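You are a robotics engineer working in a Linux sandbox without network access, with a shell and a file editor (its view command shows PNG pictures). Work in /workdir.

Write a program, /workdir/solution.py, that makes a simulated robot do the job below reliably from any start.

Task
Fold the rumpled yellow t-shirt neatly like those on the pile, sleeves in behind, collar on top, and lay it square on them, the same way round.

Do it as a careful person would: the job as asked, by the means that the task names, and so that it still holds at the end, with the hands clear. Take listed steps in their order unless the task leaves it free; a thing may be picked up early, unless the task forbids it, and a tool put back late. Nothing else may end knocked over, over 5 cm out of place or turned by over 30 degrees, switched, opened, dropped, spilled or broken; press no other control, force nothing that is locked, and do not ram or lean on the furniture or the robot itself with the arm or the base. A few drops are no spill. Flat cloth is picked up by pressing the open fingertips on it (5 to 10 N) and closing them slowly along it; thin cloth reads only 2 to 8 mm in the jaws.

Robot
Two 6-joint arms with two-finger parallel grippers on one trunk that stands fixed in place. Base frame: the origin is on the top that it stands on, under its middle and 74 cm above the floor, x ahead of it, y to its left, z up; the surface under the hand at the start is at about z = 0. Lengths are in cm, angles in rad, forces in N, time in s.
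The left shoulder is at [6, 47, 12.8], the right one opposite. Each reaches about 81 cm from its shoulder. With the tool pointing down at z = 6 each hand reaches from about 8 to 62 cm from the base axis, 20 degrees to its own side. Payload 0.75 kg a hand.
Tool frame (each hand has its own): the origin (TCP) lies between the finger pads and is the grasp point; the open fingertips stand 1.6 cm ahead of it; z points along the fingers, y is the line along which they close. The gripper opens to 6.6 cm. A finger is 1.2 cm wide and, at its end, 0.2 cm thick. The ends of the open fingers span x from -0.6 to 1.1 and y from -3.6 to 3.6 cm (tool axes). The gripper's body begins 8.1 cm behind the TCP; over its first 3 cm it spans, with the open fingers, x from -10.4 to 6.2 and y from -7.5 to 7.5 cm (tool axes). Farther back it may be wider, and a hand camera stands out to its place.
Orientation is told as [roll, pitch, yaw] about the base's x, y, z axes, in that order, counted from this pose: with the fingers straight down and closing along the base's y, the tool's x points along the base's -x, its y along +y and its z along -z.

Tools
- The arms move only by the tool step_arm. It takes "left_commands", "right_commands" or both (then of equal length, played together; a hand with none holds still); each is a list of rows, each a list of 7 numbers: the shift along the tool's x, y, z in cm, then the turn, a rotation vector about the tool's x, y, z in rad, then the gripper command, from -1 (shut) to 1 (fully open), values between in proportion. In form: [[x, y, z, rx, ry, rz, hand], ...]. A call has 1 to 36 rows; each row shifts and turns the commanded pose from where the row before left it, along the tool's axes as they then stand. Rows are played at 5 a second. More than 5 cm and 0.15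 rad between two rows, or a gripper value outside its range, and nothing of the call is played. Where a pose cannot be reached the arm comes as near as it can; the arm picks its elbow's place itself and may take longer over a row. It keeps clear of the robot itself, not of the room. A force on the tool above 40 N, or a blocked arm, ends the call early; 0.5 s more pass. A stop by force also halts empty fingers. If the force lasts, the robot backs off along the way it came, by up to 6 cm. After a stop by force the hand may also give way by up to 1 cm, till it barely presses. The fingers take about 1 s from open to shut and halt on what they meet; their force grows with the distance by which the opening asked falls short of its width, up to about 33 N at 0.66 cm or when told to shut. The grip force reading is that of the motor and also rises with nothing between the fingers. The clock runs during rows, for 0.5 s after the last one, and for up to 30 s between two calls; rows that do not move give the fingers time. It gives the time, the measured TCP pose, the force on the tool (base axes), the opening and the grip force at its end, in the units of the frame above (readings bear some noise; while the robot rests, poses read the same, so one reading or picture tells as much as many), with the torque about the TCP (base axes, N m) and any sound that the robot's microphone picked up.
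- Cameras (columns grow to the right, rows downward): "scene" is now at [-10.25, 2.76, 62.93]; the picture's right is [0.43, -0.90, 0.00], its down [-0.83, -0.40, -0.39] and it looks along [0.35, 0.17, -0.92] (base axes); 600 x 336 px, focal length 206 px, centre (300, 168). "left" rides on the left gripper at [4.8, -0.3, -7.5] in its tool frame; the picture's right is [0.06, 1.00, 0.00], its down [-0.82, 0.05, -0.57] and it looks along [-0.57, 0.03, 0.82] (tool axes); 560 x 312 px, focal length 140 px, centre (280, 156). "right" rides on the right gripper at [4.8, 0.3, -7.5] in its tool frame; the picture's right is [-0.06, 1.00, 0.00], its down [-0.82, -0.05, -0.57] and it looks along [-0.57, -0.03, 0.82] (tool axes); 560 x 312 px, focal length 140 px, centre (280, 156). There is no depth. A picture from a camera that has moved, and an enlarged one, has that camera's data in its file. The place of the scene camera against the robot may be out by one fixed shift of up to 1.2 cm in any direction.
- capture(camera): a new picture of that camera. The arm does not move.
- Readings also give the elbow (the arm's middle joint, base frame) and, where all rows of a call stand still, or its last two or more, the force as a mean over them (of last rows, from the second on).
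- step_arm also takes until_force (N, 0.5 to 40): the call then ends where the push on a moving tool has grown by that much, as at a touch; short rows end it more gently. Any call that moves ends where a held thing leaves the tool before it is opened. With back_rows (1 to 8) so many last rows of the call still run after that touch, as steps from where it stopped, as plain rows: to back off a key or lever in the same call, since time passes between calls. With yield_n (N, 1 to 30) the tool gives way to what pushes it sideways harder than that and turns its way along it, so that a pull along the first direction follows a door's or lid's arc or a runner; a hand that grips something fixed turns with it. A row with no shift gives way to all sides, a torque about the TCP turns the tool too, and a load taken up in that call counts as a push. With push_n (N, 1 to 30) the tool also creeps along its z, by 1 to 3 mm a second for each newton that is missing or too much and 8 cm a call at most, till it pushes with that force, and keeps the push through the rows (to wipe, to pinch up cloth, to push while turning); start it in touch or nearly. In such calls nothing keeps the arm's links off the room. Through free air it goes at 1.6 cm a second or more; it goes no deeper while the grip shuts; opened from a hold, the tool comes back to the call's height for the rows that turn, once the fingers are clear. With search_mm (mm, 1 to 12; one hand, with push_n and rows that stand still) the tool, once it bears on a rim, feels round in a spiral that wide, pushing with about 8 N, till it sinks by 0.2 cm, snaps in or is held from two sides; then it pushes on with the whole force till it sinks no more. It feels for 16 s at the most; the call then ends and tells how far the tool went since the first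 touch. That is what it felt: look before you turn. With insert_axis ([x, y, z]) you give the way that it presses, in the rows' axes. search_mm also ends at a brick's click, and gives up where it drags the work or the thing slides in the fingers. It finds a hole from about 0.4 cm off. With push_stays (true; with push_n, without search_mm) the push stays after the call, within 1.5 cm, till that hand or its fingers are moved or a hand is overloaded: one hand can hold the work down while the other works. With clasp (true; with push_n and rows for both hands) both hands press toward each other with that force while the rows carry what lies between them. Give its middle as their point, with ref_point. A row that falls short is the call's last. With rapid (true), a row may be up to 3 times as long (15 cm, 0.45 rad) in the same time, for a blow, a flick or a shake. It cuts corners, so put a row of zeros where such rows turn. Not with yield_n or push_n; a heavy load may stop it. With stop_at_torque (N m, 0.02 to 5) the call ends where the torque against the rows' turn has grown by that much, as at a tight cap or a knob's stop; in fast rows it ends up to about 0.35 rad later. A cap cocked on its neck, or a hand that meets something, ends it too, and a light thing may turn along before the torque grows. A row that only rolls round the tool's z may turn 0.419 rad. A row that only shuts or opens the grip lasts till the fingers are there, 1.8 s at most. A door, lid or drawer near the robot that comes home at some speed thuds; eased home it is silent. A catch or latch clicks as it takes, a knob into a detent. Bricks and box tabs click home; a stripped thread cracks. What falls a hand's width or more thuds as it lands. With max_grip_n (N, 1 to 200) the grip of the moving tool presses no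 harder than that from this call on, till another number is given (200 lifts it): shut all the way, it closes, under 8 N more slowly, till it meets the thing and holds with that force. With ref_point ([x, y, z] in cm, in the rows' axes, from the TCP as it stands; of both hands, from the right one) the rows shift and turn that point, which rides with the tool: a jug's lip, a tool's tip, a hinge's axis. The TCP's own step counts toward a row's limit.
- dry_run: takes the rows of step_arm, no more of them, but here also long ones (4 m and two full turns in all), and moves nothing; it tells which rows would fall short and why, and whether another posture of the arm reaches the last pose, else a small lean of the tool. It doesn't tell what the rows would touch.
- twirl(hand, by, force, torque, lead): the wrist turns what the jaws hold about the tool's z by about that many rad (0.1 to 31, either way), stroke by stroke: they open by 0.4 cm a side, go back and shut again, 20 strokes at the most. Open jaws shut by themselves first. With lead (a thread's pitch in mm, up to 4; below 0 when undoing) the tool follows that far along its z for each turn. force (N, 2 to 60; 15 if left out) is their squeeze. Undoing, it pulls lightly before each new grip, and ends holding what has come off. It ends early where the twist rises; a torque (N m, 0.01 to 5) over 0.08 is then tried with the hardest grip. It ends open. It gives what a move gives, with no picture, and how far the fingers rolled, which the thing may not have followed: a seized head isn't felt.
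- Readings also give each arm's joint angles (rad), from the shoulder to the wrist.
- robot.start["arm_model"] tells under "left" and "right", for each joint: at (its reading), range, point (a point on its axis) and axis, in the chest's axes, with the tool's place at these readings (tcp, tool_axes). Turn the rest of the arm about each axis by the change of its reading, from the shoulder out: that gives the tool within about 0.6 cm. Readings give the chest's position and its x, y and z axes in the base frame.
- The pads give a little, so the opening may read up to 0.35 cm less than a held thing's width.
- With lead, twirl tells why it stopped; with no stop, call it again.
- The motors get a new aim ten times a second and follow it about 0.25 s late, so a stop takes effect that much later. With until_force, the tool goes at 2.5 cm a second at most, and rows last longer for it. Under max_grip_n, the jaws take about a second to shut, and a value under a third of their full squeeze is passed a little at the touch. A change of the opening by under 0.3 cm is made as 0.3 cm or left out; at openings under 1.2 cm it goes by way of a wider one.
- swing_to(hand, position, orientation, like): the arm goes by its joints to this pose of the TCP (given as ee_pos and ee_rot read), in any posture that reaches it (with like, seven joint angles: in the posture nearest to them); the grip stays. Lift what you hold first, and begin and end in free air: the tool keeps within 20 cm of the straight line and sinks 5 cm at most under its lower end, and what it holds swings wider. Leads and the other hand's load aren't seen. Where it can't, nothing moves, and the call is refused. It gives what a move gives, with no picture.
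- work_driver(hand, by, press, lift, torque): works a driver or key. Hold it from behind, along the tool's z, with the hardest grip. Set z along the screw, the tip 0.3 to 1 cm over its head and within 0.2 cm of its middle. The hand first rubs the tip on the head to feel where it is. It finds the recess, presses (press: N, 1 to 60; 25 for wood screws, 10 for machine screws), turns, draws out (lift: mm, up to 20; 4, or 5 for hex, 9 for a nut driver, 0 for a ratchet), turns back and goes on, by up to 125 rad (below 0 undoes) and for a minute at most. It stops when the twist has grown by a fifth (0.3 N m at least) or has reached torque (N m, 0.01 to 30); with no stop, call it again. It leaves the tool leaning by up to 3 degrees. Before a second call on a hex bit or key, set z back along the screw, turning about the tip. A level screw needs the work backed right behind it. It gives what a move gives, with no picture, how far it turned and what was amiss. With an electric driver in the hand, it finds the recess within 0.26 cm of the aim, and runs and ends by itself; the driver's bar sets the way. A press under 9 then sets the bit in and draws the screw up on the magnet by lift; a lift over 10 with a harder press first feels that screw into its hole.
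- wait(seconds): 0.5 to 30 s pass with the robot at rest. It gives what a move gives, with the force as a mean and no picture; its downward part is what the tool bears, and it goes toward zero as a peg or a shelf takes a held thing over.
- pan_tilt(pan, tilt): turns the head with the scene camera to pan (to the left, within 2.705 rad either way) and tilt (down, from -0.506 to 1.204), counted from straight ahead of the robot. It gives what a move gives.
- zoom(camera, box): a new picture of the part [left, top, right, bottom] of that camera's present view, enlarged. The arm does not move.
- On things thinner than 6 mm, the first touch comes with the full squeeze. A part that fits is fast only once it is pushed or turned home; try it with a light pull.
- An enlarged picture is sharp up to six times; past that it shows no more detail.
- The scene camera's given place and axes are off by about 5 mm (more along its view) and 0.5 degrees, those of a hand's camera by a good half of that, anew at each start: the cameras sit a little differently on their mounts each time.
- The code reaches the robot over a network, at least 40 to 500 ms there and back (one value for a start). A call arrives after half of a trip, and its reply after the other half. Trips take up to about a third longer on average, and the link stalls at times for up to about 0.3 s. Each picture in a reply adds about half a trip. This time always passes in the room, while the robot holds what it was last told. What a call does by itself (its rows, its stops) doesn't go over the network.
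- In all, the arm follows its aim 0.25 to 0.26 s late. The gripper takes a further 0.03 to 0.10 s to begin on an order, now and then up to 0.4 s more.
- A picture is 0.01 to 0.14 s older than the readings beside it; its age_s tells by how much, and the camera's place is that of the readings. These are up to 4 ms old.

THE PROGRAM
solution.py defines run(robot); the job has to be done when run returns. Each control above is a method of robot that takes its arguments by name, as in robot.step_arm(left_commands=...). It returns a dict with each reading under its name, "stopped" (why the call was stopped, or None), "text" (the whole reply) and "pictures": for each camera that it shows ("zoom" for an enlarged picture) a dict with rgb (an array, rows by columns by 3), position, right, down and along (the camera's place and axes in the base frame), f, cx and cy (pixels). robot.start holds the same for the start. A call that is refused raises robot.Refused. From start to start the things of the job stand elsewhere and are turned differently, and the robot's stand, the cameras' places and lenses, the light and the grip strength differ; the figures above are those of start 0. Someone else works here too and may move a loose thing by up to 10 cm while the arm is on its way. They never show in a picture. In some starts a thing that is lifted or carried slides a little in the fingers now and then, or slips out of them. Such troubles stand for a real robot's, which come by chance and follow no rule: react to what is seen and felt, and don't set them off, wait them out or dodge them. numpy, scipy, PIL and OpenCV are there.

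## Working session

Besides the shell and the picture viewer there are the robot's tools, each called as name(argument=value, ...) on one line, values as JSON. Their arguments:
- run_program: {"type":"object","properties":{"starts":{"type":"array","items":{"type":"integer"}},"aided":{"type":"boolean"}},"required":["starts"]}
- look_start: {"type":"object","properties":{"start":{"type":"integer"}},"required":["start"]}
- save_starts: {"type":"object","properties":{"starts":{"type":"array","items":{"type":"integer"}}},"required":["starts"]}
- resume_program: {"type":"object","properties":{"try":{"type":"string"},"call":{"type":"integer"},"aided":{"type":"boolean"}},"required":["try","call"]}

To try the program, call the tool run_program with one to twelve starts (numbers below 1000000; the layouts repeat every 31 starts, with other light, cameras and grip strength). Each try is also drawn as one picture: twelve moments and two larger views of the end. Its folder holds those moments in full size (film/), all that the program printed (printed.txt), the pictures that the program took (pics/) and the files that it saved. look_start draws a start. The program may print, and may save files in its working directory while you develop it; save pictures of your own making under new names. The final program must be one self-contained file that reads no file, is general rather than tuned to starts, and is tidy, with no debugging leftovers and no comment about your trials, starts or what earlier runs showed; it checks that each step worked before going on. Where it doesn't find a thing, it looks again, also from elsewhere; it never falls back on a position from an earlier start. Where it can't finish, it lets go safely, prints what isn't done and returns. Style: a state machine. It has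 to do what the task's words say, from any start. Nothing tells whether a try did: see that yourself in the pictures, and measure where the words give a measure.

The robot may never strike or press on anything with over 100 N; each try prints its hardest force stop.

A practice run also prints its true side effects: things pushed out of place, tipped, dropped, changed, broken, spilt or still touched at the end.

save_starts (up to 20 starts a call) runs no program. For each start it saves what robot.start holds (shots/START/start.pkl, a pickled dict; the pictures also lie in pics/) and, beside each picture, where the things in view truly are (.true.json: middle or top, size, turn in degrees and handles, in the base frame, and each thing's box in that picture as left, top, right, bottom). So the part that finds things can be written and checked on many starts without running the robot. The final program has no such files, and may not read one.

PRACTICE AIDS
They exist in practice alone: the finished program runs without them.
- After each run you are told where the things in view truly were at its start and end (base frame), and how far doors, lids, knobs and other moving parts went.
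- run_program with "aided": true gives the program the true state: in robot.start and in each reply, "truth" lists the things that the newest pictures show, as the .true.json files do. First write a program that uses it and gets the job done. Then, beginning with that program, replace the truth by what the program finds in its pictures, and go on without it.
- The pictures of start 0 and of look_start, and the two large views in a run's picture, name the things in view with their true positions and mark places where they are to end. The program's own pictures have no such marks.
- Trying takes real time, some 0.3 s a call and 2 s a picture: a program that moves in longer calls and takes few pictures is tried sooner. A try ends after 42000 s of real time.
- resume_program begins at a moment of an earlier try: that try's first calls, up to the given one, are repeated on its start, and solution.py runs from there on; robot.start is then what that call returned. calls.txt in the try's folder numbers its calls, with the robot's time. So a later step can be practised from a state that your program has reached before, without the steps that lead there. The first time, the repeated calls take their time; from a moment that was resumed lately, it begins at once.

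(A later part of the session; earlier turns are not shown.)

```bash
cd /workdir; cat > dev/scoops.py <<'E'
import re,sys,glob
for run in sys.argv[1:]:
  for d in sorted(glob.glob('/workdir/runs/%s_start*'%run)):
    try: L=open(d+'/log.txt').read().split('\n')
    except: continue
    s=int(d.split('start')[-1]); st=''; misses=0
    for i,l in enumerate(L):
        m=re.match(r' *\d+ s  (\w+)',l)
        if m:
            st=m[1]
            if st=='fold_in_half': misses=0
        if st in('lay_on_pile','shift_packet') and ('press' in l or 'setback' in l or 'STOP' in l):
            w=re.findall(r'W(\S+?)(?:>|\s)',l)
            print(run,s,st[:5],'m%d'%misses,l.strip()[:150])
            if w and float(w[-1])<0.55: misses+=1
E
python dev/scoops.py 033 034 035; grep -n "RELIEF\|SCOOP_DEPTHS" old/src03[2345]/*.py | grep "=" | cut -c1-170
```

```text
034 314 lay_o m0 press l r=30 tilt=32 z5.4 F3>z3.8 F3>z1.3 F4>z1.1 F20>z1.1 F6>z0.8 F6>z0.9 F7 e[-0.2  0.2] W0.36 15s
034 314 lay_o m1 press l r=31 tilt=32 z5.3 F4>z3.8 F3>z1.3 F4>z1.1 F13>z1.1 F14>z0.8 F4>z0.8 F9 e[-0.3  0.5] W0.76 15s
034 314 lay_o m1 press r r=59 tilt=32 z4.6 F3>z3.0 F4>z1.2 F11>z1.2 F12>z1.4 F10>z1.0 F6 e[ 0.4 -0.4] W0.86 13s
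034 319 lay_o m0 press l r=41 tilt=32 z4.7 F4>z3.2 F3>z1.1 F4>z0.8 F14>z0.9 F12>z0.6 F4>z0.3 F2 e[0.2 0.5] W0.79 18s
034 319 lay_o m0 press r r=47 tilt=32 z4.8 F4>z3.2 F3>z1.0 F3>z0.6 F12>z0.6 F12>z0.3 F5>z-0.1 F6 e[ 0.1 -0.3] W0.69 15s
034 322 lay_o m0 press l r=37 tilt=35 z4.9 F4>z3.5 F3>z1.3 F7>z1.3 F14>z1.1 F5>z0.8 F9 e[0.1 0.4] W0.73 20s
034 322 lay_o m0 press r r=50 tilt=32 z5.6 F3>z4.1 F3>z0.9 F3>z0.8 F17>z0.8 F11>z0.4 F4>z0.1 F6 e[-0. -0.] W0.70 15s
034 326 lay_o m0 setback: the hands cannot work there
034 327 lay_o m0 press l r=35 tilt=42 z5.4 F3>z3.8 F4>z1.7 F9>z1.7 F14>z1.3 F4>z0.9 F10 e[-1.   0.6] W0.50 22s
034 327 lay_o m1 press l r=37 tilt=42 z5.4 F4>z3.8 F3>z1.7 F8>z1.7 F14>z1.6 F9>z1.4 F10 e[-0.4  0.3] W0.87 21s
034 327 lay_o m1 press r r=53 tilt=32 z4.5 F4>z3.0 F3>z1.2 F8>z1.2 F14>z1.3 F9>z1.0 F8 e[ 0.2 -0.3] W0.87 16s
034 328 shift m0 press l r=49 tilt=32 z5.1 F3>z3.5 F4>z1.1 F4>z0.8 F14>z0.8 F11>z0.9 F11>z1.3 F11 e[-0.5 -0.3] W0.96 14s
034 328 lay_o m0 press l r=45 tilt=32 z5.1 F3>z3.6 F2>z0.9 F7>z0.9 F14>z0.7 F7>z1.3 F15 e[-0.5 -0.6] W0.70 17s
034 328 lay_o m0 press r r=52 tilt=32 z5.3 F2>z3.7 F2>z1.0 F10>z1.0 F10>z0.8 F10>z0.9 F8 e[ 0.5 -0.3] W0.70 13s
034 328 lay_o m0 setback: a hand fell short of its pose
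034 330 lay_o m0 press l r=41 tilt=35 z4.9 F3>z3.4 F3>z1.4 F3>z0.9 F7>z0.9 F16>z0.9 F8>z0.5 F5 e[-0.   0.6] W0.43 18s
034 330 shift m1 press l r=42 tilt=32 z5.1 F4>z3.7 F3>z1.1 F5>z1.0 F14>z1.0 F15>z1.1 F8>z1.1 F7 e[-0.5  0. ] W0.76 13s
034 330 lay_o m1 press l r=41 tilt=35 z5.4 F3>z3.6 F3>z1.3 F3>z0.9 F11>z0.9 F16>z0.9 F7>z0.6 F9 e[-0.3  0.3] W0.72 15s
034 330 lay_o m1 press r r=51 tilt=32 z4.8 F3>z3.2 F3>z1.2 F11>z1.2 F14>z1.4 F8>z1.2 F8 e[ 0.5 -0.3] W0.83 12s
034 332 lay_o m0 press l r=39 tilt=32 z5.2 F4>z3.8 F4>z1.2 F3>z0.9 F13>z0.9 F14>z0.5 F2>z0.6 F8 e[-0.3  0.1] W0.80 18s
034 332 lay_o m0 press r r=48 tilt=32 z4.8 F3>z3.2 F3>z1.0 F3>z0.8 F16>z0.8 F12>z0.5 F4>z-0.0 F4 e[ 0.2 -0.7] W0.62 13s
034 337 shift m0 press l r=39 tilt=32 z5.1 F3>z3.5 F2>z1.3 F3>z1.0 F13>z1.0 F14>z1.0 F6>z0.9 F5 e[-0.4  0.3] W0.58 17s
034 337 lay_o m0 press l r=38 tilt=32 z5.3 F4>z3.7 F3>z1.2 F4>z1.0 F14>z1.0 F14>z0.8 F3>z0.6 F5 e[-0.1  0.4] W0.68 16s
034 337 lay_o m0 press r r=48 tilt=32 z5.4 F3>z3.9 F3>z1.0 F3>z0.7 F14>z0.7 F10>z0.4 F6>z0.1 F6 e[ 0.  -0.4] W0.75 15s
035 345 lay_o m0 press l r=34 tilt=32 z5.4 F4>z3.8 F3>z1.3 F4>z1.2 F16>z1.2 F11>z0.9 F6>z0.9 F7 e[0.1 0.3] W0.43 19s
035 345 shift m0 press l r=35 tilt=32 z5.1 F3>z3.6 F3>z1.3 F4>z1.1 F14>z1.1 F13>z1.2 F9>z1.1 F5 e[-0.4  0.6] W0.59 17s
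035 345 lay_o m0 press l r=33 tilt=35 z5.3 F3>z3.8 F3>z1.4 F3>z1.2 F13>z1.2 F11>z0.9 F4>z0.6 F5 e[-0.   0.4] W0.36 24s
035 345 lay_o m1 press l r=34 tilt=35 z5.1 F3>z3.6 F3>z1.4 F4>z1.2 F9 11s
035 345 lay_o m1 FINISHED [337] 670s/7702 setbacks 0
035 347 lay_o m0 press l r=32 tilt=35 z5.4 F3>z4.0 F4>z1.3 F4>z1.2 F13>z1.2 F14>z1.0 F6>z0.9 F7 e[0.3 0.3] W0.40 20s
035 347 lay_o m1 press l r=31 tilt=35 z4.8 F3>z3.5 F4>z1.5 F4>z1.3 F4>z1.3 F16>z1.3 F10>z1.1 F2>z0.9 F3 e[0.2 0.5] W0.73 18s
035 347 lay_o m1 press r r=57 tilt=32 z4.2 F2>z2.8 F4>z1.1 F9>z1.1 F12>z1.0 F6>z0.7 F5 e[ 0.4 -0.5] W0.76 14s
035 347 lay_o m0 press l r=32 tilt=35 z5.3 F4>z3.7 F3>z1.4 F3>z1.3 F14>z1.3 F11>z1.1 F5>z1.0 F4 e[0.2 0.1] W0.40 20s
035 347 lay_o m1 press l r=33 tilt=35 z5.4 F3>z3.8 F4>z1.4 F2>z1.3 F15>z1.3 F12>z1.1 F4>z0.9 F3 e[-0.1  0.5] W0.36 17s
035 347 lay_o m2 press l r=34 tilt=35 z5.7 F3>z4.1 F4>z1.3 F6>z1.3 F15>z1.3 F12>z1.0 F6>z0.8 F8 e[-0.1  0.1] W0.69 16s
035 347 lay_o m2 press r r=55 tilt=32 z4.8 F3>z3.3 F4>z1.1 F8>z1.1 F14>z1.2 F13>z0.8 F8 e[ 0.4 -0.3] W0.82 14s
035 349 lay_o m0 press l r=38 tilt=35 z5.0 F2>z3.4 F4>z1.3 F3>z1.1 F9>z1.1 F12>z0.7 F5>z0.6 F8 e[-0.1  0.2] W0.74 22s
035 349 lay_o m0 press r r=49 tilt=32 z4.8 F2>z3.3 F3>z1.1 F8>z1.1 F14>z1.1 F7>z0.9 F8 e[ 0.3 -0.3] W0.77 15s
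035 356 shift m0 press l r=39 tilt=32 z5.1 F4>z3.7 F4>z1.1 F3>z0.9 F16>z0.9 F11>z1.0 F8>z0.9 F7 e[-0.2  0.3] W0.94 18s
035 356 lay_o m0 press l r=39 tilt=32 z5.0 F3>z3.5 F4>z1.2 F3>z0.8 F7>z0.8 F17>z0.5 F3>z0.2 F8 e[0.  0.6] W0.78 20s
035 356 lay_o m0 press r r=48 tilt=32 z5.5 F5>z4.0 F3>z1.2 F12>z1.2 F11>z0.9 F5>z0.9 F7 e[ 0.3 -0.5] W0.74 16s
035 358 lay_o m0 press l r=36 tilt=42 z5.4 F4>z3.9 F4>z1.4 F4>z1.1 F6>z1.1 F20>z1.0 F3>z0.4 F6 e[-0.4  0.8] W0.65 22s
035 358 lay_o m0 press r r=57 tilt=32 z6.0 F3>z4.4 F3>z1.3 F14>z1.3 F12>z1.0 F5>z0.8 F7 e[-0.  -0.2] W0.68 15s
035 361 lay_o m0 press l r=39 tilt=35 z5.3 F3>z3.7 F3>z1.4 F4>z0.9 F7>z0.9 F13>z0.7 F6>z0.4 F6 e[-0.3  0.4] W0.81 20s
035 361 lay_o m0 press r r=48 tilt=32 z5.6 F3>z4.1 F3>z1.2 F9>z1.2 F13>z1.2 F9>z1.1 F8 e[ 0.3 -0.3] W0.74 14s
035 361 lay_o m0 press l r=39 tilt=35 z5.4 F4>z3.8 F4>z1.2 F3>z0.9 F10>z0.9 F12>z0.7 F6>z0.5 F7 e[-0.1  0.4] W0.41 20s
035 361 lay_o m1 press l r=41 tilt=35 z5.3 F3>z3.8 F4>z1.4 F3>z0.9 F8>z1.0 F15>z0.7 F5>z0.4 F9 e[-0.1  0.3] W0.78 17s
035 361 lay_o m1 press r r=49 tilt=32 z5.8 F3>z4.3 F2>z1.3 F14>z1.3 F13>z1.3 F6>z1.3 F8 e[ 0.4 -0.3] W0.81 14s
035 367 lay_o m0 press l r=34 tilt=32 z5.3 F3>z3.8 F3>z1.1 F7>z1.1 F13>z0.9 F8>z0.8 F11 e[0.5 0.4] W0.67 22s
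035 367 lay_o m0 press r r=61 tilt=32 z4.3 F3>z2.9 F3>z1.3 F11>z1.3 F12>z1.0 F4>z0.9 F2 e[-0.7 -0.5] W0.84 18s
035 370 lay_o m0 press l r=32 tilt=32 z5.2 F4>z3.7 F3>z1.2 F2>z0.8 F4>z0.7 F14>z0.7 F14>z0.5 F5>z0.0 F5 e[-0.   0.4] W0.83 20s
035 370 lay_o m0 press r r=61 tilt=32 z4.5 F2>z2.9 F4>z0.9 F5>z0.9 F16>z0.9 F12>z0.5 F5>z0.3 F8 e[-0.1 -0.2] W0.76 14s
old/src032/g_hands.py:11:    LAYER, PACKET_LAYERS, RELIEF = 0.078, 8, ((34, 44), (0.25, 0.0))
old/src032/g_hands.py:109:        relief = self.relief + np.interp(np.linalg.norm((point - SHOULDER[side])[:2]), *self.RELIEF)
old/src032/i_job.py:37:    SCOOP_DEPTHS, SPREAD, DROOP, OVERRUN = (4.3, 5.2, 5.8), 0.8, 0.65, 0.6
old/src032/i_job.py:423:        frame, depth = self.trunk.frame, self.SCOOP_DEPTHS[min(self.misses, len(self.SCOOP_DEPTHS) - 1)]
old/src033/g_hands.py:11:    LAYER, PACKET_LAYERS, RELIEF = 0.078, 8, ((34, 44), (0.25, 0.0))
old/src033/g_hands.py:109:        relief = self.relief + np.interp(np.linalg.norm((point - SHOULDER[side])[:2]), *self.RELIEF)
old/src033/i_job.py:46:    SCOOP_DEPTHS, SPREAD, DROOP, OVERRUN = (4.6, 5.3, 5.8), 0.8, 0.65, 0.6
old/src033/i_job.py:468:        frame, depth = self.trunk.frame, self.SCOOP_DEPTHS[min(self.misses, len(self.SCOOP_DEPTHS) - 1)]
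old/src034/g_hands.py:11:    LAYER, PACKET_LAYERS, RELIEF = 0.078, 8, ((34, 44), (0.25, 0.0))
old/src034/g_hands.py:109:        relief = self.relief + np.interp(np.linalg.norm((point - SHOULDER[side])[:2]), *self.RELIEF)
old/src034/i_job.py:58:    SCOOP_DEPTHS, SPREAD, DROOP = (4.6, 5.3, 5.8), 0.8, 0.65
old/src034/i_job.py:486:        frame, depth = self.trunk.frame, self.SCOOP_DEPTHS[min(self.misses, len(self.SCOOP_DEPTHS) - 1)]
old/src035/g_hands.py:11:    LAYER, PACKET_LAYERS, RELIEF = 0.078, 8, ((34, 44), (0.25, 0.0))
old/src035/g_hands.py:109:        relief = self.relief + np.interp(np.linalg.norm((point - SHOULDER[side])[:2]), *self.RELIEF)
old/src035/i_job.py:59:    SCOOP_DEPTHS, SPREAD, DROOP = (4.6, 5.3, 5.8), 0.8, 0.65
old/src035/i_job.py:493:        frame, depth = self.trunk.frame, self.SCOOP_DEPTHS[min(self.misses, len(self.SCOOP_DEPTHS) - 1)]
```

```bash
cd /workdir; python dev/fans.py 035 v | cut -c1-220; cat dev/fans.py | head -50
```

```text
035 344    -1l W 18.3 14.9 near 9.0 far 9.3 print 0.1 bulge 2.1 0.1 slope 0.15 len 42.5 top 1.4 grip 0.31 0.31
035 344 re  1l W 17.1 14.1 near 9.6 far 7.5 print -0.6 bulge 3.7 0.1 slope -0.07 len 42.6 top 1.4 grip 0.31 0.24
035 344 re -1l W 16.5 12.3 near 6.5 far 10.0 print 1.1 bulge 0.8 0.6 slope 0.07 len 42.5 top 1.4 grip 0.41 0.34
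035 345     1r W 18.1 17.1 near 6.9 far 11.2 print -0.2 bulge 0.8 0.3 slope 0.08 len 41.3 top 2.3 grip 0.36 0.43
035 345    -1r W 17.9 16.1 near 8.0 far 9.9 print -0.2 bulge 1.0 0.2 slope -0.06 len 42.3 top 2.1 grip 0.43 0.30
035 345    -1r W 16.6 16.4 near 8.3 far 8.3 print 0.5 bulge 1.5 0.3 slope 0.07 len 41.8 top 1.6 grip 0.33 0.30
035 347     1r W 17.7 16.3 near 8.6 far 9.1 print 0.3 bulge 0.6 0.2 slope 0.03 len 42.0 top 2.8 grip 0.36 0.43
035 347     1r W 17.2 15.8 near 8.1 far 9.1 print -0.3 bulge 0.8 0.1 slope 0.05 len 42.8 top 1.0 grip 0.43 0.36
035 349     1r W 17.8 16.1 near 9.0 far 8.8 print 0.1 bulge 0.7 0.1 slope 0.00 len 43.2 top 1.2 grip 0.38 0.31
035 356    -1r W 16.8 16.3 near 8.5 far 8.3 print -0.5 bulge 1.4 0.2 slope 0.02 len 42.7 top 1.4 grip 0.43 0.43
035 358     1l W 18.7 15.8 near 9.8 far 8.9 print 0.3 bulge 0.2 0.1 slope 0.04 len 41.6 top 1.9 grip 0.41 0.34
035 358     1l W 21.8 17.5 near 10.6 far 11.2 print 0.4 bulge 0.5 0.2 slope 0.13 len 41.5 top 1.9 grip 0.31 0.31
035 358 re  1l W 21.3 16.9 near 9.0 far 12.3 print 0.1 bulge 0.6 0.2 slope 0.12 len 41.1 top 1.9 grip 0.37 0.37
035 358 re  1l W 17.9 14.8 near 8.4 far 9.5 print 0.5 bulge 0.6 0.3 slope 0.16 len 41.6 top 1.6 grip 0.37 0.48
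035 358     1l W 19.7 17.4 near 11.7 far 8.0 print 0.4 bulge 2.7 0.3 slope -0.07 len 43.5 top -0.3 grip 0.27 0.37
035 358 re -1l W 14.0 15.2 near 7.8 far 6.2 print 0.3 bulge 2.8 1.0 slope 0.17 len 43.7 top 0.1 grip 0.20 0.34
035 361     1r W 18.9 16.2 near 8.3 far 10.6 print -0.7 bulge 0.2 0.2 slope -0.05 len 42.0 top 1.2 grip 0.33 0.44
035 361     1r W 18.1 15.4 near 8.4 far 9.7 print 0.0 bulge 0.4 0.3 slope 0.02 len 41.8 top 1.3 grip 0.41 0.41
035 363     1l W 16.7 14.6 near 10.1 far 6.6 print -0.0 bulge 1.1 0.1 slope 0.14 len 42.9 top 2.0 grip 0.21 0.29
035 363 re  1l W 18.6 17.9 near 9.7 far 8.9 print 0.7 bulge 0.8 0.1 slope 0.15 len 42.5 top 1.3 grip 0.38 0.46
035 363 re  1l W 20.2 17.8 near 9.3 far 10.9 print 1.1 bulge 0.9 0.1 slope 0.08 len 42.7 top 1.2 grip 0.42 0.48
035 367     1l W 18.3 15.9 near 9.0 far 9.3 print -0.3 bulge 0.8 0.1 slope 0.02 len 42.7 top 1.1 grip 0.45 0.42
035 370     1l W 17.4 15.8 near 9.0 far 8.4 print -0.1 bulge 0.8 0.1 slope 0.11 len 42.9 top 1.1 grip 0.39 0.48
035 first 16 
  med [18.   16.1   8.8   9.1   0.    0.8   0.2   0.04 42.4   1.4   0.37  0.36] 
  sd  [1.25 0.76 1.11 1.16 0.33 0.65 0.08 0.07 0.63 0.68 0.06 0.06]
035 refold 7 
  med [17.9  15.2   9.    9.5   0.5   0.8   0.2   0.12 42.5   1.4   0.37  0.37] 
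  sd  [2.24 1.92 1.07 1.89 0.56 1.16 0.32 0.08 0.77 0.52 0.07 0.08]
import re,sys,glob,numpy as np
for run in sys.argv[1].split(','):
    R=[]
    for f in sorted(glob.glob(f'/workdir/runs/{run}_start*/log.txt')):
        s=f.split('start')[1].split('/')[0]; st=None; prev=None; W=[]
        for l in open(f):
            m=re.match(r'\[\d+\] \S+ ([A-Z_]+)$',l.strip())
            if m: prev,st=st,m[1]; W=[]
            if st=='FOLD_SIDES':
                m=re.match(r'\s+plan .*? \[(-?1), \(\[(.*?)\], (-?\d+)\), \'(\w+)\'',l)
                if m: way=int(m[1]); hem=m[4][0]; ang=int(m[3])
                m=re.match(r'\s+press (\w) r=(\d+).*W([\d.]+) \d+s',l)
                if m: W.append((m[1],float(m[3]),int(m[2])))
                m=re.search(r'len (\S+) top (\S+) hem\(r (\S+) s (\S+)\) side-1\((\S+)\.\.(\S+) r \S+ b ([\d.]+).*?side1\((\S+)\.\.(\S+) r \S+ b ([\d.]+).*?print \[ *(\S+) +(\S+) *\]',l)
                if m:
                    v=list(map(float,m.groups())); S={-1:v[4:7],1:v[7:10]}; p=v[10]*way; w={x[0]:x[1] for x in W}
                    row=[prev=='FOLD_SIDES',S[way][0]+S[-way][0],S[way][1]+S[-way][1],S[way][0],S[-way][0],p,S[way][2],S[-way][2],v[3]*way,v[0],v[1],w.get('l' if hem=='r' else 'r',0),w.get(hem,0)]
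                    R.append(row); st='X' if False else st
                    if len(sys.argv)>2: print(run,s.rjust(3),'re' if row[0] else '  ','%2d%s'%(way,hem),'W %.1f %.1f near %.1f far %.1f print %.1f bulge %.1f %.1f slope %.2f len %.1f top %.1f grip %.2f %.2f'%tuple(row[1:]))
    R=np.array(R,float); np.set_printoptions(precision=2,suppress=True,linewidth=200)
    for k in (0,1):
        X=R[R[:,0]==k][:,1:]
        if len(X): print(run,'refold' if k else 'first',len(X),'\n  med',np.median(X,0),'\n  sd ',X.std(0))
```

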